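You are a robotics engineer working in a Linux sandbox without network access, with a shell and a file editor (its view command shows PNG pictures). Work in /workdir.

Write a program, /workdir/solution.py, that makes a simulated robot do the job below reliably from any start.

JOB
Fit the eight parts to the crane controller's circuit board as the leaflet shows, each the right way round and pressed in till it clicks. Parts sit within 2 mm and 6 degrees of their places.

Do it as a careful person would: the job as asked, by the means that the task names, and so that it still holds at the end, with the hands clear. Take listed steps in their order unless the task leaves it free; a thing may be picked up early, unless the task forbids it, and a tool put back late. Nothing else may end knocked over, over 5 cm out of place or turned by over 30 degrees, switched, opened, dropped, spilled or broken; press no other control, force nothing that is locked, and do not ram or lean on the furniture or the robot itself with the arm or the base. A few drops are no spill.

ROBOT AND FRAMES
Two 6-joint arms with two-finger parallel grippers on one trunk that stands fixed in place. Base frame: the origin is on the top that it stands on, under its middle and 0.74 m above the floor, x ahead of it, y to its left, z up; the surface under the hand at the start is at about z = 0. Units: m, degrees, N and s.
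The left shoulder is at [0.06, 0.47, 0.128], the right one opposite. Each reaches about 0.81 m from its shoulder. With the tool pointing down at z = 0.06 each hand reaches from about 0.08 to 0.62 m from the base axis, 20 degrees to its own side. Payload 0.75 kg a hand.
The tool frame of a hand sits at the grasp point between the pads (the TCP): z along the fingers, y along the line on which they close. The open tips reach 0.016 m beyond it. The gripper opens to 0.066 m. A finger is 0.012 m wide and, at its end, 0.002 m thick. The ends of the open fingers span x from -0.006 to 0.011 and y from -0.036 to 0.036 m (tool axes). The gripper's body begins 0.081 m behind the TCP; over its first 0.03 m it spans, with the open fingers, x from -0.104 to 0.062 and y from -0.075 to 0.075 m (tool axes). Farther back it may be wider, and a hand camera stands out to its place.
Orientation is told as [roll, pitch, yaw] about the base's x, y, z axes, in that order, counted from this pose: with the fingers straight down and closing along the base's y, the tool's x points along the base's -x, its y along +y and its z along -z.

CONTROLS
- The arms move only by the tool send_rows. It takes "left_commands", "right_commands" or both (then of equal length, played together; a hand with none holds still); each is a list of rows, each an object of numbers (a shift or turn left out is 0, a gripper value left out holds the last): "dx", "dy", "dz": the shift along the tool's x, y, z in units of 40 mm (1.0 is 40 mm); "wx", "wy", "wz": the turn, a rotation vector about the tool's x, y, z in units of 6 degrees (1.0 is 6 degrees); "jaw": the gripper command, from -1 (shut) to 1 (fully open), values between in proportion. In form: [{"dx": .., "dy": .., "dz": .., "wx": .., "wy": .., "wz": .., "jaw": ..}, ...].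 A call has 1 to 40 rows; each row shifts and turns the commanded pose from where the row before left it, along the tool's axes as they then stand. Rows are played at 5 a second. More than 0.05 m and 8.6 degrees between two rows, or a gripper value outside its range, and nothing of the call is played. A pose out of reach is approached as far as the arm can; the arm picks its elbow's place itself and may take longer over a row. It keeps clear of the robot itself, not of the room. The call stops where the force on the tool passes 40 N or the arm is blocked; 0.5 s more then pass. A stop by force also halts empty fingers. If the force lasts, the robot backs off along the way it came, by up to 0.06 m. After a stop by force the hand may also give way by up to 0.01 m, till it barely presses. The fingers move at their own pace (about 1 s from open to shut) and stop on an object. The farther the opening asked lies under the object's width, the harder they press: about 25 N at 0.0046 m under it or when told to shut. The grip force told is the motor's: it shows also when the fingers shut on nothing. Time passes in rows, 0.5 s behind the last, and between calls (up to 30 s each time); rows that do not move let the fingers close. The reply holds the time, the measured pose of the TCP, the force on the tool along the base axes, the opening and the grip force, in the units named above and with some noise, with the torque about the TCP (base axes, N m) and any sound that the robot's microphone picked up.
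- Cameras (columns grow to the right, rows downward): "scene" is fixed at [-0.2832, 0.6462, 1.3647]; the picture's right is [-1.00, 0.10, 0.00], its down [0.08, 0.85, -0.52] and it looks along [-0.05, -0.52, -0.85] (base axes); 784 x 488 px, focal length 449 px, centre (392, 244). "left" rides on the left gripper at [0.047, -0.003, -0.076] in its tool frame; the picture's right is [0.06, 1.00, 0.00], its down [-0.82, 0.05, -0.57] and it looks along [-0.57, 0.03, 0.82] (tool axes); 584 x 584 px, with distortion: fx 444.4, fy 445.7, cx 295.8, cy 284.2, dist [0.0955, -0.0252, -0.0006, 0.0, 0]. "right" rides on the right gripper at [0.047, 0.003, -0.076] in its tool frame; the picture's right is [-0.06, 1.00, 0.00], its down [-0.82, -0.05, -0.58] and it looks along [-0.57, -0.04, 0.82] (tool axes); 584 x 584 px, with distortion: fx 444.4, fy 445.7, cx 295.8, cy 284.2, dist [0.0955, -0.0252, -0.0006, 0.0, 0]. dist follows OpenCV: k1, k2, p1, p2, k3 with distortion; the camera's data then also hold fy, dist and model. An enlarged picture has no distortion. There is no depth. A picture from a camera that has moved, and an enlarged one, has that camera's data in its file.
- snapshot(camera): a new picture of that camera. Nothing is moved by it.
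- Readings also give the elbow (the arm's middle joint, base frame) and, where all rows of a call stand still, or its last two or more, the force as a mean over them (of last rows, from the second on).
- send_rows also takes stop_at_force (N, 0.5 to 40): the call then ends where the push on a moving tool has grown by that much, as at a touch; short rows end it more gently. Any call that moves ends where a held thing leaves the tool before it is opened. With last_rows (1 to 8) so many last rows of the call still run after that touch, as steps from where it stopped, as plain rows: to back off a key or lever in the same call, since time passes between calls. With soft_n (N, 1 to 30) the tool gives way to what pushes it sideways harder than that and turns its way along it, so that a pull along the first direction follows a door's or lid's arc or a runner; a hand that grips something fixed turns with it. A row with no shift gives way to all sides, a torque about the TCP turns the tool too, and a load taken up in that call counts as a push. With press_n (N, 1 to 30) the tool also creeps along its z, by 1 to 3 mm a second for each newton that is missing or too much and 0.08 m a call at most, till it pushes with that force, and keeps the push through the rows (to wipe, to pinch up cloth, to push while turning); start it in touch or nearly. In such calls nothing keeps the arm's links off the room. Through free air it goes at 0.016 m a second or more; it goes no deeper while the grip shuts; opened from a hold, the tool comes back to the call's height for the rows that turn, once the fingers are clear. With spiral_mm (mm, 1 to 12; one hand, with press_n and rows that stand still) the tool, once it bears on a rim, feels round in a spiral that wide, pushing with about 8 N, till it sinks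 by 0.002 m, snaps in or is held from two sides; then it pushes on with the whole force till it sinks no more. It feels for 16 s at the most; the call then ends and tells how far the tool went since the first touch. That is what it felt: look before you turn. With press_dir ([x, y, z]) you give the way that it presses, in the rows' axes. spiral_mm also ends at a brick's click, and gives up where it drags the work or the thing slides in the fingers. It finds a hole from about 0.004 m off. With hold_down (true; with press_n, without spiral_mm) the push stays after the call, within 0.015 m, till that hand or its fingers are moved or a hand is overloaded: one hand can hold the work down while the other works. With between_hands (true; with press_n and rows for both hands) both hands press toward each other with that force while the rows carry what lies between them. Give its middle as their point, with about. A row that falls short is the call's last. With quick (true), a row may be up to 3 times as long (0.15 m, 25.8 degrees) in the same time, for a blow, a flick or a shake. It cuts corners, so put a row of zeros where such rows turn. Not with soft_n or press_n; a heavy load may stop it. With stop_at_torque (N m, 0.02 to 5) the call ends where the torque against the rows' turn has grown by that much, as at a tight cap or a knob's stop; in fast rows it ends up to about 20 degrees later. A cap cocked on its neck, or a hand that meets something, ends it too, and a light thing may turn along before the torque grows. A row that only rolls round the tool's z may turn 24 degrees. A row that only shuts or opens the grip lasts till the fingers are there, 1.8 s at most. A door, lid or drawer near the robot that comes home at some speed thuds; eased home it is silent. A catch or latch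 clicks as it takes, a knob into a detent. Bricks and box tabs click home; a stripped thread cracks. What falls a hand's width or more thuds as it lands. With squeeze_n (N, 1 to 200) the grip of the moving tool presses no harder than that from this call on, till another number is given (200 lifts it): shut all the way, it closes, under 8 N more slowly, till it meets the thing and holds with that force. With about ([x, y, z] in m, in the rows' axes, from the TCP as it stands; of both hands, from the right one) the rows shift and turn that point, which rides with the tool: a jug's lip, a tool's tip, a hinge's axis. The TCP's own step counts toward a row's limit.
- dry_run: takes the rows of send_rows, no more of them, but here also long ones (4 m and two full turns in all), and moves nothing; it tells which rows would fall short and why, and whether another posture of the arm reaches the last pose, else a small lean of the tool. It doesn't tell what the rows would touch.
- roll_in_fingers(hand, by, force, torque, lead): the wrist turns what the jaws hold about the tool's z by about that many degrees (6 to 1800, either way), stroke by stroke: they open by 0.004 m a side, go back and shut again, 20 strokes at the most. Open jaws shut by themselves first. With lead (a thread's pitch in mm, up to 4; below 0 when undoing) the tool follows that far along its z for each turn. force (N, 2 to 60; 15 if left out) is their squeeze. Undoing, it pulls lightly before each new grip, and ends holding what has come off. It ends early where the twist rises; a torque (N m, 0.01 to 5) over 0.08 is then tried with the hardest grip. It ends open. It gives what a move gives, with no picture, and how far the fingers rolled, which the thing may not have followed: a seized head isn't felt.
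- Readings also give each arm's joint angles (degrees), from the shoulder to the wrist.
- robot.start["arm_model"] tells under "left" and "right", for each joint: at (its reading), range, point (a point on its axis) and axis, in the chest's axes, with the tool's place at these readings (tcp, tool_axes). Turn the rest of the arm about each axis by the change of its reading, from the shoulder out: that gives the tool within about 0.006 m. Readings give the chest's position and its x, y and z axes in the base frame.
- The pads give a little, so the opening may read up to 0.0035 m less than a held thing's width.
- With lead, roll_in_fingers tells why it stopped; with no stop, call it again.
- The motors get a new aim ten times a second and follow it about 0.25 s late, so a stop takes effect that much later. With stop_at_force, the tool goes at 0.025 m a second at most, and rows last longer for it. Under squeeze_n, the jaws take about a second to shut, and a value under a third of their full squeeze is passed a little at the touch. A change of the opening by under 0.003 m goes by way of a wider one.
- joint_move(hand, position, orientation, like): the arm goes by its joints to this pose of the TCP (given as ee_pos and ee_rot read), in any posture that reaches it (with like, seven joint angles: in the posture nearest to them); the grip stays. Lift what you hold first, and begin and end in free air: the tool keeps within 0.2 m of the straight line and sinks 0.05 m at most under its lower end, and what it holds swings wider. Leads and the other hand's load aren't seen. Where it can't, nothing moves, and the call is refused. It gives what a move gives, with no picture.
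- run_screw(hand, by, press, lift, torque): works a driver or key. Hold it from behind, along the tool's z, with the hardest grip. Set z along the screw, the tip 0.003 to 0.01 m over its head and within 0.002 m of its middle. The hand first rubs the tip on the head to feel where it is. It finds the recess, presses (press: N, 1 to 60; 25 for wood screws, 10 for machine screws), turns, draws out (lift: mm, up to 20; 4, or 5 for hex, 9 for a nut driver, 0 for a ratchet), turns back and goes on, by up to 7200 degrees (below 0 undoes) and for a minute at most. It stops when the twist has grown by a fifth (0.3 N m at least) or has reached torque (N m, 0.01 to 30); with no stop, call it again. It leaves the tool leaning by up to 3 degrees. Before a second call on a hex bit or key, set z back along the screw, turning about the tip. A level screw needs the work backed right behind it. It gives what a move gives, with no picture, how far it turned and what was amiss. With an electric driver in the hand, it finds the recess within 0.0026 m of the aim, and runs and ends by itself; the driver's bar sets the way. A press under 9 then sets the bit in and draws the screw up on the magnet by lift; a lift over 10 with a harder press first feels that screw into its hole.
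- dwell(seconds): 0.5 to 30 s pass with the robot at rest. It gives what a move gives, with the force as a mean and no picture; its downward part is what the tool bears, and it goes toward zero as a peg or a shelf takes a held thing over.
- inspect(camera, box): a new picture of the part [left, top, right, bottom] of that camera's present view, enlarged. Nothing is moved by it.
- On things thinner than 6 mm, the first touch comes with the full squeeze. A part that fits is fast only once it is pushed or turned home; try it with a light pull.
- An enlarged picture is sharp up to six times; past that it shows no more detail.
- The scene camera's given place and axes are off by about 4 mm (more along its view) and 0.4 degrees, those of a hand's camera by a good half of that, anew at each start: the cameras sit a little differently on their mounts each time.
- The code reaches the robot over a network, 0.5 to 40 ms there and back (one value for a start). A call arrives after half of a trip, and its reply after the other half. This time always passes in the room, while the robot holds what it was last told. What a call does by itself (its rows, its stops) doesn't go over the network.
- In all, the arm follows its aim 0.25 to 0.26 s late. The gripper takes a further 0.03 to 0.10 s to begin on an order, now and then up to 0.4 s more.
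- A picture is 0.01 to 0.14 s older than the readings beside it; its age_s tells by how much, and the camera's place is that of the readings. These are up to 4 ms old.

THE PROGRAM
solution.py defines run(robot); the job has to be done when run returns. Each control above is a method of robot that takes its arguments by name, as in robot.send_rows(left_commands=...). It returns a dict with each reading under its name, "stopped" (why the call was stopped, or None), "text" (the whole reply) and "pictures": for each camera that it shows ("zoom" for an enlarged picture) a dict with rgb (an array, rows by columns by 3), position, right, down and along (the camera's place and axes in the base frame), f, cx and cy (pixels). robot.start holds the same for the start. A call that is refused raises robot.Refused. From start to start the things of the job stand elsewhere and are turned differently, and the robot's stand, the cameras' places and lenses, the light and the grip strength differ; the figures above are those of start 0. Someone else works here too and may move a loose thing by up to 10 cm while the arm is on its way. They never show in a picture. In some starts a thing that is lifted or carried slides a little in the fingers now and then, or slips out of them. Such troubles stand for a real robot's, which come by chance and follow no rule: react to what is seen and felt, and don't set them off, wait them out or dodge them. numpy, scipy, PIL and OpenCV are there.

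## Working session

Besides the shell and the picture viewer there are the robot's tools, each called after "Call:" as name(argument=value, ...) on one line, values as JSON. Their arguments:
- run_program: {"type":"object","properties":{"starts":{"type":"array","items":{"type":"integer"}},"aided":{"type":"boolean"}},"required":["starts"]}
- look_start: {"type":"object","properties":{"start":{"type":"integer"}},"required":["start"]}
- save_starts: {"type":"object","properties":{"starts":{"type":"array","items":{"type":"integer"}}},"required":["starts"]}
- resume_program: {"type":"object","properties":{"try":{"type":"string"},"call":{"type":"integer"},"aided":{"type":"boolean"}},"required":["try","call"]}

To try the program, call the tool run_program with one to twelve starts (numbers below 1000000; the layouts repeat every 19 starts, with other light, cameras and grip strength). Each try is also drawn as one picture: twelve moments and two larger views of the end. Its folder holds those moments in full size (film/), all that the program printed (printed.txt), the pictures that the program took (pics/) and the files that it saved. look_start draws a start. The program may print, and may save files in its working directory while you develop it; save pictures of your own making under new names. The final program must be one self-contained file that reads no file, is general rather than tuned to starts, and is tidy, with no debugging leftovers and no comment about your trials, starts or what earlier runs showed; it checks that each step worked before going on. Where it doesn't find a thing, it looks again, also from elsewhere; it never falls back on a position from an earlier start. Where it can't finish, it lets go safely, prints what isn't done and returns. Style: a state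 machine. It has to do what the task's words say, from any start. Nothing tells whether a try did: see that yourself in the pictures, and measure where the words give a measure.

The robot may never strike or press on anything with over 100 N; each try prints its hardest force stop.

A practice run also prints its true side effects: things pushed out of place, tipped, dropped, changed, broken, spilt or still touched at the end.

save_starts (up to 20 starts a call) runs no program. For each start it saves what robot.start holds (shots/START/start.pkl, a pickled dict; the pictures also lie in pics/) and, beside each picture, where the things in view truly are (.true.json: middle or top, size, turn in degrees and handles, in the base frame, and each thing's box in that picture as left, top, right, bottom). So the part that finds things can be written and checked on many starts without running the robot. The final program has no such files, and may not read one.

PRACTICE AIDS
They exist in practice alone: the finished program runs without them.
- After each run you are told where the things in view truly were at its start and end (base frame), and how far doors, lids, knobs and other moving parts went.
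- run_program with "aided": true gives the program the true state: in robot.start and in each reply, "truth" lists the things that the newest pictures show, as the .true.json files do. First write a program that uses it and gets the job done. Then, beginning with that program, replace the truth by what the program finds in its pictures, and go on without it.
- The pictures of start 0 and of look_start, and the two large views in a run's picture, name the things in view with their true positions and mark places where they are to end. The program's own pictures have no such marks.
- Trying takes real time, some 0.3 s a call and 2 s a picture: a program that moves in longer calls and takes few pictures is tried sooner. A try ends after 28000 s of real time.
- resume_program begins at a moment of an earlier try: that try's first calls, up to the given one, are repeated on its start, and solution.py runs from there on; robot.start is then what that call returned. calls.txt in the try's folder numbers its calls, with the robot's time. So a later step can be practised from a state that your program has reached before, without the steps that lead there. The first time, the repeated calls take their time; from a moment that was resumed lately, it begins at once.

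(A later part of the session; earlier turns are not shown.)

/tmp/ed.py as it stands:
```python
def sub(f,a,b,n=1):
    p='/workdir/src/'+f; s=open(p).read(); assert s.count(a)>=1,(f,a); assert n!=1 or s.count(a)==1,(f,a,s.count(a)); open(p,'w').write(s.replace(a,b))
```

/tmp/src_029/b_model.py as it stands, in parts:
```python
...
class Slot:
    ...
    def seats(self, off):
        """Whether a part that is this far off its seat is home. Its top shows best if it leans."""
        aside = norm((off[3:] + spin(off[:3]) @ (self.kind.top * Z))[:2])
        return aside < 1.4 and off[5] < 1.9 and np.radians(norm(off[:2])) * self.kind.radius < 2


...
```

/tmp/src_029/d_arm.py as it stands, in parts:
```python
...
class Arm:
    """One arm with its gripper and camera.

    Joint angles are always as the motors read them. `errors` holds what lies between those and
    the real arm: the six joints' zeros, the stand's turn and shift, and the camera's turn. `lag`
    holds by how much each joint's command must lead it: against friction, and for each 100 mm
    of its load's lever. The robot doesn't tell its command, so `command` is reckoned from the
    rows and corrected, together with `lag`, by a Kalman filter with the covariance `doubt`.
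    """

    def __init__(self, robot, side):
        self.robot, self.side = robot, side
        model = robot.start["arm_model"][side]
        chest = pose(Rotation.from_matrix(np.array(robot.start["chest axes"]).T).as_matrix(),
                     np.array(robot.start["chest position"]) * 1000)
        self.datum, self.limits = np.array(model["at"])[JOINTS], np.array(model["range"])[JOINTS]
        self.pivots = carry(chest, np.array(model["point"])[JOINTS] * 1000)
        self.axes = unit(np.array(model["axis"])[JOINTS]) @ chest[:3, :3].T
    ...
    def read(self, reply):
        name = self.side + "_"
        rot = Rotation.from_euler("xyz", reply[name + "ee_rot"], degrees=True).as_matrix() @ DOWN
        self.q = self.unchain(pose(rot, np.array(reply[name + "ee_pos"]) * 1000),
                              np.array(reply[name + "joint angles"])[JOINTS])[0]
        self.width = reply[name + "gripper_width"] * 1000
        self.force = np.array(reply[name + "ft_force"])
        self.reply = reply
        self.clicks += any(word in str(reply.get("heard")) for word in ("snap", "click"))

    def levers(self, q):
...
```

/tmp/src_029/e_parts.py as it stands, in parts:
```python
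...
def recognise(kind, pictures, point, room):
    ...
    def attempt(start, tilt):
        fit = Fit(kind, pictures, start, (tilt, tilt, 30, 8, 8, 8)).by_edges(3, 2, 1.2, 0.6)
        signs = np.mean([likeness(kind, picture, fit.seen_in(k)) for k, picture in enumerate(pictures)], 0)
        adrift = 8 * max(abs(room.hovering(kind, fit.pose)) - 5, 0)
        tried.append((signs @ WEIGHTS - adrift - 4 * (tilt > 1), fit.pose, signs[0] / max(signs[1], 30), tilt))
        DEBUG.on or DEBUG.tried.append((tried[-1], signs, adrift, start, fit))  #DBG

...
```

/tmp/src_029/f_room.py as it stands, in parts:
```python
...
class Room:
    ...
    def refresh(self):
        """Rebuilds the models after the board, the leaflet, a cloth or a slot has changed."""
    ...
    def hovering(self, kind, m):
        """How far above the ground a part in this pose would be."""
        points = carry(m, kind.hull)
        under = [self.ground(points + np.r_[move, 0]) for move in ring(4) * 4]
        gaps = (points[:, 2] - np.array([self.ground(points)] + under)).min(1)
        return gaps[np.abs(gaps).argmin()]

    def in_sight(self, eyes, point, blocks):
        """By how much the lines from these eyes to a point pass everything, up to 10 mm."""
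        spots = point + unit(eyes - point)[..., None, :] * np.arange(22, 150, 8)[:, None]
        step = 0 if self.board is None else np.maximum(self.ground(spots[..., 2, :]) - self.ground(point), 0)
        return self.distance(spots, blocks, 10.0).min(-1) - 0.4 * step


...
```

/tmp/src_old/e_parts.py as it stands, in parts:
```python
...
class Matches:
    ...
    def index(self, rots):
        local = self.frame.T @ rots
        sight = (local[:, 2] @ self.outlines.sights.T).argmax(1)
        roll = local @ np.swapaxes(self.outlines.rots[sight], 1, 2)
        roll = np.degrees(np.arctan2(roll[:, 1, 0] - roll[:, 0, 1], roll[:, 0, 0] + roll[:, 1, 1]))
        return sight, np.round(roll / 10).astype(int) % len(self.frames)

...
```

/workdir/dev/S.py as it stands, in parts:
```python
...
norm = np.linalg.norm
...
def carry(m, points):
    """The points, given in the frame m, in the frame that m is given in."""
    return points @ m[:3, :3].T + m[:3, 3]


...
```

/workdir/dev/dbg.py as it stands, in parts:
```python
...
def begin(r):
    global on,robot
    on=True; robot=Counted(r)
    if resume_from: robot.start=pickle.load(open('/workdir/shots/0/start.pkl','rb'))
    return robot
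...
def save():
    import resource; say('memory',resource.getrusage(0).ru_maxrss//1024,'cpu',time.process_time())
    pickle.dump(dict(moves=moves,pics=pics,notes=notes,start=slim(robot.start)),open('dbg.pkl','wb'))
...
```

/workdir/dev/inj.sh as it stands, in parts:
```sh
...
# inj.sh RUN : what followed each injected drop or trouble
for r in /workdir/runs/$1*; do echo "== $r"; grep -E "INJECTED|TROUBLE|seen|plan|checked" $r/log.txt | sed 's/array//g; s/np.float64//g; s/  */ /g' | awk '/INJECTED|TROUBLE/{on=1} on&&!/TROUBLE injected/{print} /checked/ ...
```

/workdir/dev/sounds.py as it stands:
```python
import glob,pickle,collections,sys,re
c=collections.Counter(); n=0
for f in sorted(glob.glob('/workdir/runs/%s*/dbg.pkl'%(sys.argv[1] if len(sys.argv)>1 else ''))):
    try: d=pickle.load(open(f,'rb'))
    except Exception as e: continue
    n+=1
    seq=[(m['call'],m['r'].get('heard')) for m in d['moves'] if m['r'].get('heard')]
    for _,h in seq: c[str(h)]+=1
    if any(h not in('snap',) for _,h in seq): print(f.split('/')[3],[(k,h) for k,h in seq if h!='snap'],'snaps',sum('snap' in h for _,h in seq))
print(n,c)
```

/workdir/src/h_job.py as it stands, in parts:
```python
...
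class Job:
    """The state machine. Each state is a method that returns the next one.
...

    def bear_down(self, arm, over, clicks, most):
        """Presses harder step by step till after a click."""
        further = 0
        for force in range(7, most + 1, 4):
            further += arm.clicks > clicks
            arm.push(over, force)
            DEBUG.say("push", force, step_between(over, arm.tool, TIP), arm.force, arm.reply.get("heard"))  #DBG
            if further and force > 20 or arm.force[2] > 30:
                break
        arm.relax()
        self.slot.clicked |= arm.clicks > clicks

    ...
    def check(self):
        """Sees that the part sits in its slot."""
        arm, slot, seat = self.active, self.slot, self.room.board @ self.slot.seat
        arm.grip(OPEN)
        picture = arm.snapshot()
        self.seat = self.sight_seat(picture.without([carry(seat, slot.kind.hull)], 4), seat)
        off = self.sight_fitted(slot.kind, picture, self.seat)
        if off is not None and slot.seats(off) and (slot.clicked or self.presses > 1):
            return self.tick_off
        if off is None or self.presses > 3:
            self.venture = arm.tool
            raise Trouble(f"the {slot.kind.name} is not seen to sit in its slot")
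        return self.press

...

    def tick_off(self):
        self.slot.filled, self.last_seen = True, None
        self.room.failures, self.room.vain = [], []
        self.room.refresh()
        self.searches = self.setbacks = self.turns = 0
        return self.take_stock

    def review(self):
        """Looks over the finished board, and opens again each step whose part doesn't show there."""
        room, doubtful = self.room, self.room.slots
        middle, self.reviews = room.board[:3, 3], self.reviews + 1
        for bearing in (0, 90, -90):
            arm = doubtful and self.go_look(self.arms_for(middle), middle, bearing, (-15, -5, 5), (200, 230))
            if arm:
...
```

```bash
cd /workdir; cat src/g_plan.py; ls runs | tail -50; df -h . | tail -1
```

```text
# ---------------------------------------------------------------- planning

BACK = 32.0


def pinch(axis, side, place, tilt=0.0, bite=0.0):
    """Tool poses in a part's frame with the fingertips `bite` beyond a place."""
    closing = side * np.eye(3)[axis]
    rot = np.c_[np.cross(closing, -Z), closing, -Z] @ spin(np.multiply.outer(tilt, Y))
    return pose(rot, place + rot @ (bite * Z - TIP))


def same_poses(kind, m):
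    """All the poses in which the part lies just as it does in m."""
    if kind.twins == 0:
        if np.hypot(m[2, 0], m[2, 1]) > 0.1:
            return m @ pose(spin(heading(m[2, :2]) * Z))[None]
        return m @ pose(spin(np.outer(np.arange(0, 180, 15), Z)))
    return m[None]


def moves_to_stand(up):
    """How many turnings over it takes to stand a part up that has this direction upward."""
    return np.digitize(angle(up, Z), [20, 128])


class Plan:
    """An arm takes a part by `grasp` (the tool in the part's frame) and brings it to `goal`."""

    def __init__(self, arm, start, grasp, width, opening, merit):
        self.arm, self.start, self.grasp, self.merit = arm, start, grasp, merit
        self.width, self.opening = width, opening
        self.goal, self.resting, self.fits = None, None, False

    def to(self, goal, merit, resting=None):
        plan = Plan(self.arm, self.start, self.grasp, self.width, self.opening, self.merit + merit)
        plan.goal, plan.resting, plan.fits = goal, resting, resting is None
        return plan


class Planner:
    """Chooses how to take a part and where to bring it. `daring` is the room it may lack."""

    def __init__(self, room, arms, thing, slot, daring=0.0):
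        self.room, self.arms, self.kind, self.slot = room, arms, slot.kind, slot
        self.blocks, self.daring = room.blocks(thing), daring
        self.seatings = {}

    def ease(self, arm, tools, width):
        """How well an arm gets at these tool poses and away from them; under 0 if it can't."""
        q, margin = arm.solve(np.array([tools, tools @ shift(-BACK * Z), shift(BACK * Z) @ tools]))
        margin = np.minimum(margin, arm.base_room(q, width) + 5 * self.daring).min(0)
        across = (tools[:, 1, 3] * arm.pivots[0, 1] < 0) & (tools[:, 0, 3] < 120)
        stretched = q[0, :, 2] < 47 - 8 * self.daring
        return np.where((margin > 4) & ~across & ~stretched, np.minimum(margin, 30) / 8, -100)

    def spare(self, tools, width):
        poses = np.array([tools @ shift(-back * Z) for back in (0, 8, 18, BACK)])
        return (self.room.clearance(poses, width, self.blocks) - [[0], [0], [1], [3]]).min(0) + self.daring

    def picks(self, m, grasps, widths):
        """Plans, as yet without a goal, for those of the grasps that can be made."""
        plans = []
        cramped = min(norm((m[:3, 3] - arm.pivots[1])[:2]) for arm in self.arms) < 170
        for start in same_poses(self.kind, m):
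            for width in np.unique(widths):
                chosen = grasps[(widths == width) & ((start @ grasps)[:, 2, 2] < -0.45)]
                if len(chosen):
                    wide, narrow = min(width + 15, OPEN), width + 8
                    spares = np.array([self.spare(start @ chosen, wide), self.spare(start @ chosen, narrow)])
                    merits = np.where(spares < 0, -100, np.minimum(spares, 4) - [[9 * cramped], [2.5]])
                    plans += [Plan(None, start, grasp, width, (wide, narrow)[merit.argmax()], merit.max())
                              for grasp, merit in zip(chosen, merits.T) if merit.max() > -50]
        if not plans:
            return []
        tools = np.array([plan.start @ plan.grasp for plan in plans])
        for plan, count in zip(plans, self.room.shunning(tools)):
            plan.merit -= 6 * count
        openings = np.array([plan.opening for plan in plans])
        return [Plan(arm, plan.start, plan.grasp, plan.width, plan.opening, plan.merit + ease) for arm in self.arms
                for plan, ease in zip(plans, self.ease(arm, tools, openings)) if ease > 0]

    def seating(self, plan):
        """The best of the seats that suit the part for this arm and grasp, and its merit."""
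        key = plan.arm.side, plan.grasp.tobytes()
        if key not in self.seatings:
            turns = {0: (0, 90, 180, 270), 1: (0,), 2: (0, 180)}[self.kind.twins]
            seats = self.room.board @ self.slot.seat @ pose(spin(np.outer(turns, Z)))
            tools = seats @ plan.grasp
            view = self.room.over_board(tools[:, :3, 3] + 55 * tools[:, :3, 0])
            spare = self.room.clearance(shift(4 * Z) @ tools, plan.width + 10, self.blocks)
            ease = self.ease(plan.arm, tools, OPEN)
            stretch = np.clip(norm(tools[:, :3, 3] - plan.arm.pivots[1], axis=1) - 490, 0, 100)
            merits = (2 * ease + np.clip(view, -20, 20) / 4 + (100 - stretch) / 40
                      - 100 * ((spare < -self.daring) | (ease < 2.2)))
            self.seatings[key] = seats[merits.argmax()], merits.max()
        return self.seatings[key]

    def fitting(self, m):
        """The best plan that takes the part straight to its slot, or None."""
        grasps = [(pinch(axis, side, height * Z), width)
                  for axis, width, height in self.kind.grips for side in (-1, 1)]
        plans = [plan.to(*self.seating(plan)) for plan in self.picks(m, *map(np.array, zip(*grasps)))]
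        return max((plan for plan in plans if plan.merit > 0), key=lambda plan: plan.merit, default=None)

    def spots(self, near):
        """Open, level places to put the part down, the handiest for an arm that can fit it first."""
        room, radius = self.room, self.kind.radius
        grid = np.array(list(itertools.product(np.arange(-330, 331, 22.0), np.arange(-206, 131, 11.0), [0])))
        spots = carry(room.board, grid)
        spots[:, 2] = room.ground(spots)
        level = np.abs(room.over_wood(spots)) - radius
        others = [block for block in self.blocks if block.high[2] > WOOD_HEIGHT + 1]
        free = np.min([block.distance(spots + 4 * Z) for block in others], 0) - radius
        shoulders = np.array([arm.pivots[1] for arm in self.arms])
        spans = norm(shoulders - (room.board @ self.slot.seat)[:3, 3], axis=1)
        stretch = norm(spots[:, None] - shoulders[spans <= max(spans.min(), 565)], axis=-1).min(1)
        cost = (norm((spots - room.board[:3, 3])[:, :2], axis=1) + 0.3 * norm(spots - near, axis=1)
                - 2.0 * np.minimum(free, 55) + 25 * (spots[:, 2] == 0) + 4 * np.maximum(stretch - 550, 0)
                + 8 * np.maximum(12 - level, 0) + 4 * np.maximum(25 - free, 0))
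        chosen = []
        for k in np.argsort(cost):
            if level[k] > 0 and free[k] > 6 and spots[k, 0] > 110 and all(norm(spots[k] - s) > 40 for s in chosen):
                chosen.append(spots[k])
        return np.array(chosen).reshape(-1, 3)

    def turnings(self, plans):
        """For each plan the best tilt at which to put the part down: merit, tilt, plan, rest."""
        kind, tilts = self.kind, np.arange(-66, 67, 6.0)
        tools, wobbles = pose(spin(np.outer(tilts, Y)) @ DOWN), spin(np.outer([0, -6, 6], Y))
        out, known = [], {}
        for plan in plans:
            key = plan.grasp.tobytes()
            if key not in known:
                parts = tools @ inv(plan.grasp)
                lowest = (kind.hull @ parts[:, 2, :3].T).min(0) + parts[:, 2, 3]
                spare = self.room.clearance(shift(np.outer(-lowest, Z)) @ tools, plan.width, []) + self.daring
                known[key] = (-1e9, 0, None)
                for k in np.flatnonzero(spare > 0):
                    rot = parts[k, :3, :3]
                    rests = [kind.come_to_rest(off @ rot) for off in wobbles]
                    left = max(moves_to_stand(rest[2]) for rest in rests)
                    shaky = max(angle(rests[0][2], rest[2]) for rest in rests) > 16
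                    roll = angle(rot[2], rests[0][2])
                    merit = (min(spare[k], 4) - 30 * left - 12 * shaky - roll / 4 - abs(tilts[k]) / 15
                             - 10 * sum(angle(rot[2], up) < 8 for up in self.room.vain))
                    if roll < 40 + 15 * self.daring:
                        known[key] = max(known[key], (merit, tilts[k], rests[0]), key=lambda t: t[0])
            merit, tilt, rest = known[key]
            if rest is not None:
                slant = angle((plan.start @ plan.grasp)[:3, 2], -Z)
                out.append((plan.merit + merit - slant / 15, tilt, plan, rest))
        return sorted(out, key=lambda t: -t[0])

    def set_downs(self, plan, tilt, rest, spots):
        """Plans that put the part down on these spots with the tool at this tilt, the best first."""
        kind, yaws = self.kind, spin(np.outer(np.arange(0, 360, 30), Z))
        rots = np.tile(yaws @ spin(tilt * Y) @ DOWN @ plan.grasp[:3, :3].T, (len(spots), 1, 1))
        where, rests = np.repeat(spots, len(yaws), 0), np.tile(yaws @ rest, (len(spots), 1, 1))

        def standing(r):
            return pose(r, where - (r @ kind.weight) * [1, 1, 0] - np.outer((kind.hull @ r[:, 2].T).min(0), Z))

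        goals = standing(rots)
        spare = self.spare(goals @ plan.grasp, min(plan.width + 12, OPEN))
        merits = (np.where(spare > 0, np.minimum(spare, 5), -100) + self.ease(plan.arm, goals @ plan.grasp, OPEN)
                  - 0.25 * (np.arange(len(goals)) // len(yaws)) - 10 * self.room.shunning(goals @ plan.grasp))
        return [plan.to(goals[k], merits[k], standing(rests)[k]) for k in np.argsort(-merits) if merits[k] > -50]

    def laying(self, plan):
        """The best plan that puts down a part that is already in the hand, or None."""
        spots = self.spots(plan.start[:3, 3])[:16]
        for _, tilt, _, rest in self.turnings([plan]):
            return next(iter(self.set_downs(plan, tilt, rest, spots)), None)
        return None

    def moving(self, m, look_ahead=True, better_only=False):
        """The best plan that puts the part down more nearly upright, or handier. Or None."""
        tilts = np.arange(-180, 180, 7.5)
        grasps = [(grasp, width) for axis, width, across, height in self.kind.holds for side in (-1, 1)
                  for grasp in pinch(axis, side, across * np.eye(3)[1 - axis] + height * Z, tilts, 3.0)]
        grasps += [(grasp, width) for axis, width, height in self.kind.grips for side in (-1, 1)
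                   for grasp in pinch(axis, side, height * Z, np.arange(-30, 31, 10.0))]
        options = self.turnings(self.picks(m, *map(np.array, zip(*grasps))))
        spots, now = self.spots(m[:3, 3]), moves_to_stand(m[2, :3])
        for left in range(now + (not better_only)):
            tried, dead_ends = set(), []
            for _, tilt, plan, rest in options:
                way = plan.arm.side, plan.width, np.sign(tilt), np.sign((plan.start @ plan.grasp)[2, 0])
                if (moves_to_stand(rest[2]) != left or way in tried or len(tried) > 5
                        or left > 0 and any(angle(rest[2], up) < 5 for up in dead_ends)):
                    continue
                tried.add(way)
                reachable = spots[norm((spots - plan.arm.pivots[1])[:, :2], axis=1) < 640][:12]
                downs = self.set_downs(plan, tilt, rest, reachable) if len(reachable) else []
                if downs and not look_ahead:
                    return downs[0]
                for down in downs[:60 if left == 0 else 6]:
                    if self.fitting(down.resting) if left == 0 else self.moving(down.resting, False, True):
                        return down
                dead_ends += [rest[2]] if downs else []
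        return None


def choose_plan(room, arms, thing, slot, moves):
    """Each earlier move of the part lowers the demands, so that what it was moved for gets done."""
    for daring in (min(0.4 * moves, 1.2), 1.6, 4.0, 8.0):
        planner = Planner(room, arms, thing, slot, daring)
        plan = planner.fitting(thing.pose) or planner.moving(thing.pose)
        if plan:
            return plan
    return None


def route(room, arm, goal, blocks, load=None):
    """Joint angles to go through so as to get to `goal` clear of everything."""
    open_air = np.array([220, np.copysign(170, arm.pivots[0, 1]), 0])

    def raised(q, height, share=0.0):
        tool = arm.forward(q)
        aside = share * (open_air - tool[:3, 3]) * [1, 1, 0]
        inward = unit((arm.pivots[1] - tool[:3, 3]) * [1, 1, 0])
        for pull in (0, 0.5, 1.2):
            up, margin = arm.solve(shift(aside + height * (Z + pull * inward)) @ tool, q)
            if margin > 0:
                return up
        return q

    def ways():
        yield [goal]
        for height in (35, 80, 140):
            yield [raised(arm.q, height), raised(goal, height), goal]
        for height, share in ((80, 0.3), (110, 0.6), (140, 1.0)):
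            middle = [raised(arm.q, height, share), raised(goal, height, share)]
            yield middle + [goal]
            yield [raised(arm.q, 45)] + middle + [raised(goal, 45), goal]

    def spare(path):
        legs = [np.linspace(a, b, int(np.abs(b - a).max() / 2.5) + 2) for a, b in zip([arm.q] + path, path)]
        tools = arm.forward(np.vstack(legs))
        width = max(arm.width, arm.asked)
        free = np.minimum(room.clearance(tools, width, blocks, load), arm.base_room(np.vstack(legs), width))
        wanted = [min(free[k], 0) + 0.3 * norm(tools[:, :3, 3] - tools[k, :3, 3], axis=1) for k in (0, -1)]
        return (free - np.minimum(np.minimum(*wanted), 16)).min()

    tried = []
    for path in ways():
        tried.append((spare(path), path))
        if tried[-1][0] > -0.5:
            break
    DEBUG.routed(tried)  #DBG
    return max(tried, key=lambda way: way[0])[1]


def viewpoint(room, arm, point, bearing, leans, distances, keep_from=()):
    """Joint angles for a look at a point, along a bearing if one is wanted. None if there are none."""
    options = np.array(list(itertools.product(np.arange(0, 360, 20.0) + (bearing or 0), leans, distances)))
    tools, blocks = arm.aimed(point, *options.T, raised=0.1), room.blocks()
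    q, margin = arm.solve(tools)
    merit = (np.minimum(margin, 20) / 4 - np.abs(q - arm.q).max(1) / 40
             - np.abs(options[:, 1] - leans[0]) / 5 - np.abs(options[:, 2] - distances[0]) / 20
             + room.in_sight((tools @ arm.mount)[:, :3, 3], point, blocks) - 20 * room.shunning(tools))
    if bearing is not None:
        merit -= np.abs(wrap(options[:, 0] - bearing)) / 6
    for other in keep_from:
        merit -= np.maximum(80 - np.abs(wrap(options[:, 0] - other)), 0) / 4
    across = (tools[:, 1, 3] * arm.pivots[0, 1] < 0) & (tools[:, 0, 3] < 120)
    allowed = (margin > 5) & (arm.base_room(q, OPEN) > 22) & ~across & (room.clearance(tools, OPEN, blocks) > 10)
    return q[np.where(allowed, merit, -1e9).argmax()] if allowed.any() else None
024_start18
024_start2
025_start38
025_start39
025_start40
026_start3
026_start4
026_start6
026_start7
027_start19
027_start20
027_start26
027_start27
027_start33
027_start36
028_start19
028_start26
028_start36
028_start8
029_start41
029_start42
029_start43
029_start44
029_start45
029_start46
030_start47
030_start48
030_start49
030_start50
030_start51
030_start52
031_start53
031_start54
031_start55
031_start56
031_start57
031_start58
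032_start16
032_start55
032_start7
033_start59
033_start60
033_start61
033_start62
033_start63
033_start64
034_start59
035_start59
036_start59
037_start59
/dev/vda        252G  3.8G   78G   5% /
```

```bash
cd /workdir; cat src/b_model.py; ls runs/03[4-7]_start59; dev/lg.sh 037 | tail -5
```

```text
# ---------------------------------------------------------------- the kit

# The board's frame lies on the middle of its top, x along it toward the power socket.
# A part's frame lies under its middle, with the board's axes once it is fitted.
BOARD_HEIGHT = 24.6
WOOD_HEIGHT = 14.0
SOCKET_HEIGHT = 6.75


def headers(row, long, short, height=11.0):
    return [box(0, row, long, 5, 0, height, "black", 1.2),
            box(0, -row, short, 5, 0, height, "black", 1.2)]


def socket(x, y, length, width, wall=1.6):
    return ([box(x, y + s * (width - wall) / 2, length, wall, 0, SOCKET_HEIGHT, "black")
             for s in (-1, 1)] +
            [box(x + s * (length - wall) / 2, y, wall, width - 2 * wall, 0, SOCKET_HEIGHT, "black")
             for s in (-1, 1)])


def header_sockets(x, y, row, long, short):
    return socket(x, y + row, long + 4.2, 9.2) + socket(x, y - row, short + 4.2, 9.2)


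def power_socket(y):
    walls = [(65.35, 67.2, -12.15, 12.15), (67.2, 76.85, 10.3, 12.15), (67.2, 76.85, -12.15, -10.3),
             (76.85, 79.1, 2.8, 12.15), (76.85, 79.1, -12.15, -2.8), (79.1, 81, -12.15, 12.15)]
    return [box((a + b) / 2, y + (c + d) / 2, b - a, d - c, 0, SOCKET_HEIGHT, "green")
            for a, b, c, d in walls]


BOARD_SOLIDS = (
    [box(0, 0, 180, 110, -1.6, 0, "board"), box(0, 0, 194.2, 122.3, -10.6, -8.5, "metal")]
    + header_sockets(-55, -26, 10.5, 40, 26) + header_sockets(-55, 28, 10.5, 26, 16)
    + header_sockets(0, 28, 8.5, 20, 10) + header_sockets(0, -26, 8.5, 20, 10)
    + header_sockets(38, 28, 7, 14, 8) + power_socket(28) + socket(72, -26, 16.3, 19.3, 1.7)
    + [box(38, -26, 13.7, 13.7, 0, 6.9, "metal"), cylinder(38, -26, 6, 6.9, 17.6, "shaft", 12, 1.5)]
    + [cylinder(a * 85.2, b * 50.1, 5.3, 0, 1.3, "metal", 10) for a in (-1, 1) for b in (-1, 1)]
    + [box(-78 + 9 * k, -3, 3.4, 1.8, 0, 0.2, "black") for k in range(18)])


class Kind(Shape):
    """A kind of part.

    colour: the material that it is told by. weight: its centre of gravity.
    twins: by how many turns about its z it looks and fits the same (0 for all).
    holds: for turning it over, (closing axis, width, x or y across, z) of places to pinch.
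    grips: for fitting it, (closing axis, width, height of the fingertips).
    """

    def __init__(self, name, solids, colour, weight, holds, grips, twins=1):
        super().__init__(solids, 1.0)
        self.name, self.colour, self.weight = name, colour, np.array(weight, float)
        self.holds, self.grips, self.twins = holds, grips, twins
        self.materials = sorted(set(self.material[:-1]))
        self.marked = [m for m in self.materials if m not in ("metal", "white")]
        self.hull = self.corners[ConvexHull(self.corners).vertices]
        self.faces, self.top = planes_of(self.hull), self.corners[:, 2].max()
        self.outlines = None

    def come_to_rest(self, rot):
        """The rotation that the part, let go on the table, rolls into."""
        gaps = -(self.faces[:, :3] @ self.weight + self.faces[:, 3])
        for _ in range(8):
            under = self.faces[(self.faces[:, :3] @ -rot[2] / gaps).argmax(), :3]
            if under @ -rot[2] > 1 - 1e-9:
                break
            rot = align(rot @ under, -Z) @ rot
        return rot

    def apart(self, a, b):
        """The angle between two rotations of the part, as far as it shows."""
        d = a.T @ b
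        if self.twins == 0:
            return angle(d[2], Z)
        trace = max(np.trace(d), 2 * d[2, 2] - np.trace(d)) if self.twins == 2 else np.trace(d)
        return np.degrees(np.arccos(np.clip((trace - 1) / 2, -1, 1)))


SCREWS = (-7.7, -2.57, 2.57, 7.7)
PROCESSOR = Kind(
    "processor module",
    headers(10.5, 40, 26) + [
        box(0, 0, 51.7, 25.8, 11, 12.6, "blue"), box(6.1, 0, 19.7, 15.8, 12.6, 15.8, "metal"),
        box(-11, 0, 5.8, 5.8, 12.6, 13.4, "black"), box(-22.5, 0, 7, 8, 12.6, 15.5, "metal")],
    "blue", (0, 0.5, 9.5),
    holds=[(1, 26, u, 7.5) for u in (-7, 0, 7)] + [(0, 52, u, 11.8) for u in (-5, 0, 5)],
    grips=[(1, 26, 9.2)])
DISPLAY = Kind(
    "display module",
    headers(10.5, 26, 16) + [
        box(0, 0, 33.7, 25.8, 11, 12.6, "slate"), box(0, 0, 31, 16, 12.6, 20, "white"),
        box(0, 0, 29.8, 13.8, 20, 20.15, "black")],
    "black", (0, 0.3, 12.5),
    holds=[(1, 26, 0, 8), (0, 34, 0, 11.8)],
    grips=[(1, 26, 9.2), (0, 31, 15.0)])
DRIVER = Kind(
    "motor driver",
    headers(8.5, 20, 10) + [box(0, 0, 21.8, 21.8, 11, 12.6, "red"), box(0, 0, 13.9, 13.9, 12.6, 15.4, "metal")]
    + [box(3.2 * k, 0, 1.2, 14, 15.4, 24, "metal") for k in range(-2, 3)],
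    "red", (0, 0.5, 13),
    holds=[(1, 22, 0, 9.5), (0, 22, 0, 11.8)],
    grips=[(1, 22, 9.2), (0, 14, 16.0)])
RELAY = Kind(
    "relay",
    headers(7.1, 14, 8, 8.3) + [box(0, 0, 16.6, 20.6, 8.3, 26.9, "orange")],
    "orange", (0, 0, 16.5),
    holds=[(1, 21, 0, 17), (0, 17, 0, 17)],
    grips=[(1, 21, 14.5), (0, 17, 14.5)])
PLUG = Kind(
    "terminal plug",
    [box(0, 0, 8.8, 19.8, 0, 8.2, "green", 1), box(5.6, 0, 2.4, 5, 0.9, 8.2, "green"),
     box(0, 0, 15.7, 21.6, 8.2, 21.8, "green")]
    + [cylinder(-2, y, 3.6, 21.8, 22.5, "metal", 8) for y in SCREWS]
    + [box(7.95, y, 0.2, 3.3, 12.1, 16.4, "black") for y in SCREWS],
    "green", (0, 0, 12.5),
    holds=[(1, 22, 0, 14), (0, 16, 0, 14)],
    grips=[(1, 22, 12.0), (0, 16, 12.0)])
FUSE = Kind(
    "cartridge fuse",
    [box(0, 0, 11.7, 14.7, 0.1, 20.3, "rose", 1), box(0, 0, 12.8, 15.7, 20.3, 22, "white"),
     box(0, 0, 2, 10, 22, 22.3, "metal")],
    "rose", (0, 0, 11.3),
    holds=[(1, 15, 0, 11), (0, 12, 0, 11)],
    grips=[(1, 15, 12.0), (0, 12, 12.0)], twins=2)
KNOB = Kind(
    "speed knob",
    [cylinder(0, 0, 19.9, 0, 14.6, "yellow", 24), cylinder(0, 0, 14.8, 14.6, 15, "black", 16),
     cylinder(0, 0, 6.4, -0.05, 0, "hole")],
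    "yellow", (0, 0, 7.6),
    holds=[(1, 20, 0, 7.5)],
    grips=[(1, 20, 5.0)], twins=0)
KINDS = (PROCESSOR, DISPLAY, DRIVER, RELAY, PLUG, FUSE, KNOB)


def look_alikes(kind):
    """The kinds that can't be told from this one by their colour alone, itself included."""
    return next((family for family in ((DRIVER, FUSE), (RELAY, KNOB)) if kind in family), (kind,))


class Slot:
    """A place on the board. `mouth` is how far above its seat the part begins to enter."""

    def __init__(self, kind, x, y, z=0.4, mouth=SOCKET_HEIGHT - 0.4):
        self.kind, self.seat, self.mouth = kind, shift([x, y, z]), mouth
        self.clicked = self.filled = False

    def takes(self, off):
        """Whether a part that is this far off its seat has gone in, if not yet home."""
        return norm(off[:2]) < 10 and norm(off[3:5]) < 3 and off[5] < self.mouth - 2.2

    def seats(self, off):
        """Whether a part that is this far off its seat is home. Its top shows best if it leans."""
        aside = norm((off[3:] + spin(off[:3]) @ (self.kind.top * Z))[:2])
        return aside < 1.4 and off[5] < 1.9 and np.radians(norm(off[:2])) * self.kind.radius < 2


def leaflet_steps():
    return [Slot(PROCESSOR, -55, -26), Slot(DISPLAY, -55, 28), Slot(DRIVER, 0, 28),
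            Slot(DRIVER, 0, -26), Slot(RELAY, 38, 28), Slot(PLUG, 72, 28), Slot(FUSE, 72, -26),
            Slot(KNOB, 38, -26, 8.6, 9.0)]


# ---------------------------------------------------------------- the gripper

TIP = np.array([3.3, 0.0, 16.0])
# Sections through a finger: z, least and greatest x, inner and outer y beyond half the opening.
FINGER = np.array([[16, -1.6, 8.3, -0.1, 1.6], [-14, -12.6, 14.4, 2.95, 14.1],
                   [-38, -26, 24, 4, 26], [-70, -28, 28, 4, 45]])


def finger_section(k, width, side):
    z, left, right, inner, outer = FINGER[k]
    return np.array([(x, side * (width / 2 + y), z)
                     for x, y in ((left, inner), (right, inner), (right, outer), (left, outer))])


def finger_solids(width):
    return [np.vstack([finger_section(k, width, side), finger_section(k + 1, width, side)])
            for side in (-1, 1) for k in range(len(FINGER) - 1)]
runs/034_start59:
calls.txt
film
film.png
pics
printed.txt
solution.py

runs/035_start59:
calls.txt
film
film.png
pics
printed.txt
solution.py

runs/036_start59:
calls.txt
film
film.png
pics
printed.txt
solution.py

runs/037_start59:
calls.txt
film
film.png
pics
printed.txt
solution.pygrep: /workdir/runs/037*/log.txt: No such file or directory
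```

```bash
cd /workdir; cat dev/build.py; cat dev/x_run.py; cat dev/x_drop2.py; cat dev/x_alarm.py
```

```text
"""build.py dev [extra.py] | final"""
import glob,sys
mode=sys.argv[1] if len(sys.argv)>1 else 'dev'
text=''.join(open(f).read() for f in sorted(glob.glob('/workdir/src/*.py')))
dev=text.replace('import itertools\n',"import itertools\nimport sys; sys.path.insert(0,'/workdir/dev'); import dbg as DEBUG\n",1)
open('/workdir/dev/S.py','w').write(dev)
if mode=='final': open('/workdir/solution.py','w').write(''.join(l for l in text.splitlines(True) if '#DBG' not in l))
elif mode=='dev': open('/workdir/solution.py','w').write("import sys; sys.path.insert(0,'/workdir/dev')\nfrom S import *\n"+(open(sys.argv[2]).read() if len(sys.argv)>2 else ''))


_run = run
def run(robot):
    try:
        _run(DEBUG.begin(robot))
    finally:
        DEBUG.save()

import random
_dropped, _line_up = set(), Job.line_up
CHANCE = 0.45
_rng = [None]
def line_up(self):
    plan, arm = self.plan, self.plan.arm
    if _rng[0] is None: _rng[0] = random.Random(int(abs(self.room.board[0, 3] * 1000)))
    rng = _rng[0]
    k = self.room.slots.index(self.slot)
    if k == 3 and 'board' not in _dropped and self.room.board[0, 3] > 270:
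        _dropped.add('board'); self.room.board = shift([9, -11, 0]) @ self.room.board; self.room.refresh(); plan.goal = shift([9, -11, 0]) @ plan.goal
        DEBUG.say('INJECTED board shift')
    if k not in _dropped and not DEBUG.resume_from:
        _dropped.add(k)
        if rng.random() < CHANCE:
            hover = shift((self.slot.mouth + 40) * Z) @ plan.goal @ inv(self.held)
            away = (arm.tool[:3, 3] - hover[:3, 3]) * [1, 1, 0]
            hover = shift(unit(away) * rng.uniform(0, 70)) @ hover
            self.travel(arm, arm.reach(hover), 25.0)
            arm.grip(plan.width + 8); arm.send([], rest=2); arm.grip(0)
            DEBUG.say('INJECTED', self.slot.kind.name, arm.reply.get('heard'), arm.width)
            DEBUG.checkpoint(self)
            raise Trouble('injected')
    return _line_up(self)
Job.line_up = line_up


_run = run
def run(robot):
    try:
        _run(DEBUG.begin(robot))
    finally:
        DEBUG.save()

_count, _sight = {}, Job.sight_fitted
def sight_fitted(self, kind, picture, seat, quality=0.3):
    off = _sight(self, kind, picture, seat, quality)
    if self.slot is not None:
        k = self.room.slots.index(self.slot)
        _count[k] = _count.get(k, 0) + 1
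        if _count[k] <= 1 + (k % 3 == 1):
            DEBUG.say('INJECTED false alarm', kind.name)
            return None
    elif self.reviews == 1 and kind in (DISPLAY, RELAY):
        DEBUG.say('INJECTED review alarm', kind.name)
        return None
    return off
Job.sight_fitted = sight_fitted


_run = run
def run(robot):
    try:
        _run(DEBUG.begin(robot))
    finally:
        DEBUG.save()
```

```bash
cd /workdir; grep -n -B12 -A14 "pop" runs/019_start8/log.txt | sed 's/array//g; s/np.float64//g; s/  */ /g' | cut -c1-200; echo; cat runs/037_start59/printed.txt | cut -c1-250 | head -40
```

```text
188-[264 423s] reach [-0.31 0.51 -0.18] [ 1.2 -1.4 2.8]
189-[265 424s] gripped 21.10 22
190-[267 426s] held 0.64 194.65 [ 0.4 -0.01 1.02 -0.04 -0.11 0.13]
191-[267 426s] -- line_up
192-[272 434s] held 0.55 69.18 [ 0.24 0.36 0.42 0.33 -0.21 -0.17]
193-[272 434s] board 0.44 531 [-0.09 0.11 0.01 -0.13 -0.42 -0. ]
194-[272 434s] -- insert
195-[275 438s] dipped [ 0.14 0.03 -0.03 -0.4 0.07 3.15] [ 0.8 -1.1 3.3] None
196-[276 439s] push [157.81 -37.49 48.86] [ 1. -5. 8.2] None
197-[277 439s] push [157.81 -37.49 48.86] [ 0. -1.6 10.5] None
198-[278 440s] push [157.87 -37.68 48.82] [-0.1 -3.8 13.8] None
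199-[279 441s] push [157.85 -37.58 48.79] [ 0.9 -1.8 17.4] snap
200:[280 442s] push [157.83 -37.68 48.78] [-0.2 1.4 19.7] pop
201-[281 442s] push [157.81 -37.58 48.86] [-0.2 1.9 23.1] None
202-[282 443s] -- let_go
203-[284 446s] -- check
204-[286 447s] board 0.46 882 [-0.06 0.06 0.02 -0.27 -0.39 0.02]
205-[286 447s] checked motor 0.57 [-0.22 0.2 0.09 -0.26 -0.06 1.45] True ('motor ', ([162., -36., 39.]), -90.0, 0)
206-[286 447s] -- press
207-[290 452s] push [157.99 -36.81 65.92] [-0.3 -2.8 13.7] None
208-[291 452s] push [157.97 -36.8 65.89] [-0.2 -2.4 15.4] None
209-[293 455s] -- check
210-[295 456s] board 0.47 927 [-0.07 0.1 0.01 -0.21 -0.63 -0.01]
211-[295 456s] checked motor 0.58 [-0.4 -0.27 0.01 -0.03 0.17 0.69] True ('motor ', ([162., -36., 37.]), -90.0, 0)
212-[295 456s] -- tick_off
213-[295 456s] -- take_stock
214-[295 456s] -- choose

{'stopped': None, 'time': 441.4, 'right_ee_pos': [0.2134, -0.0883, 0.0831], 'right_ee_rot': [3.4, -1.0, 86.2], 'right_ft_force': [0.3, 1.8, -4.5], 'right_gripper_width': 0.0659}
{'name': 'motor driver', 'centre': [0.266, -0.085, 0.037], 'yaw': -90.0, 'tilt': 0}
{'name': 'motor driver', 'centre': [0.212, -0.085, 0.039], 'yaw': -90.0, 'tilt': 0}
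{'name': 'controller circuit board', 'centre': [0.238, -0.085, 0.028], 'yaw': -90.0, 'tilt': 0}
```

```bash
cd /workdir; cat dev/dbg.py | head -150; ls runs/*/log.txt | wc -l; grep -h "push" runs/02[4-8]*/log.txt runs/032*/log.txt | grep snap | awk '{print $3}' | sort | uniq -c | head -20; grep -h "push" runs/032_start16/log.txt | sed 's/array//g; s/np.float64//g; s/  */ /g' | head -50
```

```text
import pickle,numpy as np,cv2,time
np.set_printoptions(precision=2,suppress=True,linewidth=200)
tried=[]; moves=[]; pics=[]; on=False; robot=None; notes=[]; calls=0; truth={}; clock=0.0
def slim(r): return {k:v for k,v in r.items() if k not in('pictures','truth')}
class Counted:
    def __init__(s,r): s._r=r; s.start=r.start; s.Refused=r.Refused; take(r.start)
    def __getattr__(s,n):
        f=getattr(s._r,n)
        def g(**k):
            global calls
            calls+=1; r=f(**k); take(r); return r
        return g
def take(r):
    global clock,last_truth
    clock=r.get('time',clock)
    if r.get('pictures') and r.get('truth') is not None: last_truth=r['truth']
last_truth=None
def begin(r):
    global on,robot
    on=True; robot=Counted(r)
    if resume_from: robot.start=pickle.load(open('/workdir/shots/0/start.pkl','rb'))
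    return robot
def say(*a):
    print('[%d %.0fs]'%(calls,clock),*[('%.2f'%x if isinstance(x,(float,np.floating)) else x) for x in a],file=open('log.txt','a'))
def sent(arm,last,rows,options):
    if on: moves.append(dict(side=arm.side,call=calls,cmd=np.array(last),q=arm.q.copy(),opt=options,n=len(rows),r=slim(arm.reply),lag=arm.lag.copy(),aim=getattr(arm,'aim',None)))
def picture(arm,data,pic):
    pic.index=len(pics)
    if on: pics.append(dict(side=arm.side,call=calls,data=dict(data,rgb=cv2.imencode('.jpg',data['rgb'][:,:,::-1],[cv2.IMWRITE_JPEG_QUALITY,97,cv2.IMWRITE_JPEG_SAMPLING_FACTOR,cv2.IMWRITE_JPEG_SAMPLING_FACTOR_444])[1]),q=arm.q.copy(),gains=arm.gains,width=arm.width,camera=pic.camera,tool=arm.tool,time=arm.reply['time'],truth=last_truth))
def note(tag,**k):
    if on: notes.append(dict(tag=tag,pic=len(pics)-1,call=calls,**k))
def save():
    import resource; say('memory',resource.getrusage(0).ru_maxrss//1024,'cpu',time.process_time())
    pickle.dump(dict(moves=moves,pics=pics,notes=notes,start=slim(robot.start)),open('dbg.pkl','wb'))
def load(run):
    import glob
    d=pickle.load(open(glob.glob(f'/workdir/runs/{run}*/dbg.pkl')[0],'rb'))
    for p in d['pics']: p['data']['rgb']=cv2.imdecode(p['data']['rgb'],1)[:,:,::-1].copy()
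    return d
def repic(S,p):
    return S.Picture(p['data'],p['camera'],p.get('gains',1.)).without([S.carry(p['tool'],c) for c in S.finger_solids(p['width'])])
def bgr(pic,gamma=.8,mask=True):
    im=(255*(np.clip(pic.image[:,:,::-1],0,255)/255.)**gamma).astype(np.uint8).copy()
    if mask: im[pic.free==0]=im[pic.free==0]//2+np.uint8([60,0,0])
    return im
def draw(S,shape,pic,m,col=(0,255,255),im=None,gamma=.8):
    if im is None: im=bgr(pic,gamma)
    for u in S.Edges(shape,pic,m).uv: cv2.circle(im,tuple(np.round(u*16).astype(int)),14,col,-1,cv2.LINE_AA,4)
    return im

def true_near(name,point):
    T=[t for t in last_truth or [] if 'tilt' in t and t['size'][0]<.06]
    if not T: return None
    t=min(T,key=lambda t:np.linalg.norm(np.array(t['centre'])*1000-point))
    return t['name'][:6],np.array(t['centre'])*1000,t['yaw'],t['tilt']
def sighted(seen,best,thing,job,pictures,kinds):
    import S
    note('examine',pics=[p.index for p in pictures[-3:]],point=thing.point,kinds=[k.name for k in kinds],board=job.room.board)
    if best: note('part',kind=best.kind.name,pose=best.pose,quality=best.quality,thing=thing.point,n=0)
    else: note('none',kind=thing.kind.name,thing=thing.point)
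    say('seen',[s and (s.kind.name[:6],round(s.merit),round(s.lead),round(float(s.quality),2)) for s in seen],
        best and (S.carry(best.pose,best.kind.centre).round(),round(S.heading(best.pose[:3,0])),round(S.angle(best.pose[:3,2],S.Z)),'low %.1f'%S.carry(best.pose,best.kind.hull)[:,2].min()),'TRUE',true_near('',thing.point))
def planned(job):
    import S
    p=job.plan; say('plan',job.slot.kind.name,p.arm.side,'fits' if p.fits else 'down at %s rest %d'%(p.goal[:3,3].round(),S.angle(p.resting[:3,2],S.Z)),'width',p.width,p.opening,'slant',round(S.angle((p.start@p.grasp)[:3,2],-S.Z)),round(S.angle((p.goal@p.grasp)[:3,2],-S.Z)),'' if p.fits else 'roll %d'%S.angle(p.goal[2,:3],p.resting[2,:3]))
class P(pickle.Pickler):
    def persistent_id(s,o):
        import S
        if o is robot: return 'robot'
        if isinstance(o,S.Kind): return o.name
class U(pickle.Unpickler):
    def persistent_load(s,i):
        import S
        return robot if i=='robot' else next(k for k in S.KINDS if k.name==i)
def checkpoint(job):
    if on: P(open('job%d.pkl'%calls,'wb')).dump(job)
def restore(path):
    global calls
    import re; calls=int(re.findall(r'job(\d+)',path)[-1]); return U(open(path,'rb')).load()
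resume_from=None
def resume(job,state):
    if resume_from:
        job=restore(resume_from); return job,job.pick
    return job,state
def trouble(t,T):
    import traceback
    say('TROUBLE',t,'' if isinstance(t,T) else 'BUG '+traceback.format_exc()[-600:])
routes=[]
def routed(tried):
    v=[round(float(t[0]),1) for t in tried]
    if not on: routes.append(v)
    elif len(v)>4: say('route',v)
67
    167 push
[98 204s] push 7 [ 0.03 0.04 -0.27 -0.14 -0.2 3.83] [ 1.3 -4.6 8.6] None
[99 204s] push 11 [ 0.22 0.03 -0.19 -0.05 0.45 0.74] [-1.4 1.7 9.6] snap
[100 205s] push 15 [ 0.31 0.03 -0.19 -0.16 0.27 -0.77] [ 2.1 -2.6 17.2] None
[101 206s] push 19 [ 0.12 0.05 -0.21 -0.09 0.22 -0.96] [ 2.4 -4.1 22.3] None
[102 206s] push 23 [ 0.11 -0.05 -0.21 -0.07 0.2 -0.94] [ 1.2 -2.4 23.3] None
[139 267s] push 7 [ 0.23 -0.05 0.23 -0.42 0.2 3.55] [3.2 7.6 8.1] None
[140 267s] push 11 [ 0.13 -0.05 0.03 -0.22 0.08 2.75] [-0.3 -1.3 10.1] None
[141 268s] push 15 [-0.17 0.25 0.01 -0.61 -0.59 -0.87] [-1.8 -1.2 13. ] snap
[142 269s] push 19 [-0.17 0.25 0.01 -0.61 -0.6 -0.97] [ 0.6 3.2 20. ] None
[143 270s] push 23 [-0.07 0.25 0.01 -0.6 -0.57 -1.28] [ 1.6 5.9 23.6] None
[199 383s] push 7 [ 0.11 0.11 -0.29 -0.27 0.3 0.14] [-0.1 3.3 8.6] None
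[200 384s] push 11 [ 0.1 0.11 -0.19 -0.27 0.29 0.04] [-0.3 0. 14.4] None
[201 384s] push 15 [ 0.09 0.01 -0.2 -0.15 0.28 0.05] [ 1.8 -6.5 19.3] None
[202 385s] push 19 [ 0.09 0.01 -0.2 -0.15 0.28 -0.05] [-0.7 3.4 20.7] None
[203 386s] push 23 [ 0.09 0.01 -0.2 -0.15 0.18 -0.05] [ 3.6 -6.9 26.2] None
[292 553s] push 7 [ 0.19 -0.06 0. 0.11 0.31 -0.02] [ 1. -2.2 8.5] snap
[293 553s] push 11 [ 0.19 -0.06 0. 0.11 0.31 -0.12] [ 1.3 -3.8 12.9] None
[294 554s] push 15 [ 0.08 -0.15 -0.1 0.02 0.27 -0.2 ] [ 0.1 0.9 15.5] None
[295 555s] push 19 [ 0.17 -0.26 -0.1 0.06 0.28 -0.16] [ 0.6 -2.8 21.2] None
[296 556s] push 23 [ 0.17 -0.26 -0.11 0.06 0.28 -0.26] [ 3.4 -8.1 25. ] None
[349 650s] push 7 [ 0.29 -0.17 -0.07 -0.37 0.14 4.49] [-0.6 -1.9 6.2] None
[350 651s] push 11 [ 0.19 -0.17 -0.08 0.03 0.11 4. ] [ 2.3 4.1 10.8] None
[351 652s] push 15 [-0.22 0.02 -0.09 -0.33 -0.71 0.26] [ 0.6 -1.6 10. ] snap
[352 652s] push 19 [-0.12 0.02 -0.09 -0.42 -0.58 -0.04] [ 4.4 5.4 21.9] None
[353 653s] push 23 [-0.02 0.02 -0.09 -0.42 -0.55 -0.15] [ 0.3 0.5 23.6] None
[410 757s] push 7 [ 0.01 -0.02 -0.28 -0.19 0.37 2.93] [1.6 2.3 9.3] None
[411 758s] push 11 [ 0.1 -0.02 -0.29 -0.47 0.49 1.73] [ 2.1 2.8 12.7] None
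[412 759s] push 15 [ 0.1 0.08 -0.3 -0.58 0.38 -1.54] [ 3.6 4.3 13.6] snap
[413 759s] push 19 [ 0.1 -0.03 -0.31 -0.54 0.36 -1.86] [ 3.3 5.1 23.3] None
[414 760s] push 23 [ 0.2 -0.03 -0.31 -0.64 0.39 -1.96] [ 3. 5.7 25.6] None
[451 817s] push 7 [ 0.07 0.12 -0.07 -0.39 0.16 3.3 ] [0. 0.2 8.8] None
[452 818s] push 11 [-0.13 0.22 -0.07 -0.31 -0.01 0.92] [1.6 2.3 9.7] None
[453 818s] push 15 [-0.23 0.21 -0.08 -0.48 0.24 -1.27] [ 2.8 5.9 16.1] snap
[454 819s] push 19 [-0.13 0.21 -0.08 -0.57 0.27 -1.37] [ 0.7 1.8 21. ] None
[455 820s] push 23 [-0.13 0.21 0.01 -0.58 0.27 -1.57] [ 3.2 6.3 27.3] None
[491 869s] push 7 [-0.23 0.18 0.13 -0.1 -0.82 1.18] [0. 0. 3.6] None
[492 870s] push 11 [-0.13 0.17 0.13 0.11 -0.7 -0.02] [ 0.9 1.6 11.1] snap
[493 871s] push 15 [-0.13 0.17 0.03 0.01 -0.71 -0.12] [ 2.1 4.4 17.7] None
[494 872s] push 19 [-0.13 0.17 0.13 0.02 -0.6 -0.12] [-1.3 -2.4 18.8] None
[495 872s] push 23 [-0.13 0.17 -0.07 0.02 -0.61 -0.12] [ 2.3 3.7 20.9] None
```

```bash
cd /workdir; timeout 500 python dev/sounds.py | tail -25 | cut -c1-300
```

```text
019_start8 [(280, 'pop')] snaps 9
027_start26 [(469, 'pop')] snaps 9
027_start33 [(323, 'pop')] snaps 3
028_start36 [(597, 'pop')] snaps 8
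67 Counter({'snap': 310, 'pop': 4})
```

```bash
cd /workdir; cp -r src /tmp/src_033; cat > /tmp/e1.py <<'EOF'
exec(open('/tmp/ed.py').read())
sub('d_arm.py','''        self.clicks += any(word in str(reply.get("heard")) for word in ("snap", "click"))
''','''        heard = str(reply.get("heard"))
        self.clicks += heard.count("snap") + heard.count("click") - heard.count("pop")
''')
sub('d_arm.py','''    rows and corrected, together with `lag`, by a Kalman filter with the covariance `doubt`.
''','''    rows and corrected, together with `lag`, by a Kalman filter with the covariance `doubt`.
    `clicks` counts the latches that were heard to take, less those heard to come undone.
''')
sub('b_model.py','''        self.clicked = self.filled = False
''','''        self.clicked = self.pressed = self.filled = False
''')
sub('f_room.py','''    def in_sight(self, eyes, point, blocks):''','''    def taken(self, point):
        """Whether a point lies in the middle of a part that has been fitted."""
        return any(norm(carry(self.board @ slot.seat, slot.kind.centre) - point) < 9
                   for slot in self.slots if slot.filled)

    def in_sight(self, eyes, point, blocks):''')
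sub('e_parts.py','''        adrift = 8 * max(abs(room.hovering(kind, fit.pose)) - 5, 0)
''','''        adrift = 8 * max(abs(room.hovering(kind, fit.pose)) - 5, 0) + 500 * room.taken(carry(fit.pose, kind.centre))
''')
sub('h_job.py','''    def bear_down(self, arm, over, clicks, most):''','''    def unlatched(self):
        """How many of the parts that count as fitted are, by what was heard, not latched."""
        return sum(slot.filled for slot in self.room.slots) - sum(arm.clicks for arm in self.arms)

    def bear_down(self, arm, over, clicks, most):''')
sub('h_job.py','''slot.seats(off) and (slot.clicked or self.presses > 1):''','''slot.seats(off) and (slot.clicked and self.unlatched() < 0 or self.presses > 1):''')
sub('h_job.py','''    def tick_off(self):
        self.slot.filled, self.last_seen = True, None
        self.room.failures, self.room.vain = [], []
        self.room.refresh()
        self.searches = self.setbacks = self.turns = 0
        return self.take_stock
''','''    def tick_off(self):
        """Counts the part as fitted. While a latch is missing, it goes back to press the others."""
        room, self.last_seen = self.room, None
        self.slot.filled, self.slot.pressed = True, self.presses > 1
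        room.failures, room.vain = [], []
        self.searches = self.setbacks = self.turns = 0
        unsure = [slot for slot in room.slots if slot.filled and not slot.pressed and self.unlatched() > 0]
        if unsure:
            self.slot = min(unsure, key=lambda slot: norm(slot.seat - self.slot.seat))
            self.slot.filled = False
        room.refresh()
        return self.revisit if unsure else self.take_stock
''')
EOF
python /tmp/e1.py; cat > dev/x_pop.py <<'EOF'

_tick, _done = Job.tick_off, []
def tick_off(self):
    if self.room.slots.index(self.slot) == 7 and not _done:
        _done.append(1); self.arms[0].clicks -= 1
        DEBUG.say('INJECTED pop')
    return _tick(self)
Job.tick_off = tick_off


_run = run
def run(robot):
    try:
        _run(DEBUG.begin(robot))
    finally:
        DEBUG.save()
EOF
python dev/build.py dev dev/x_pop.py; awk 'length>120' src/*.py | grep -v DBG
```

```text
(no output)
```

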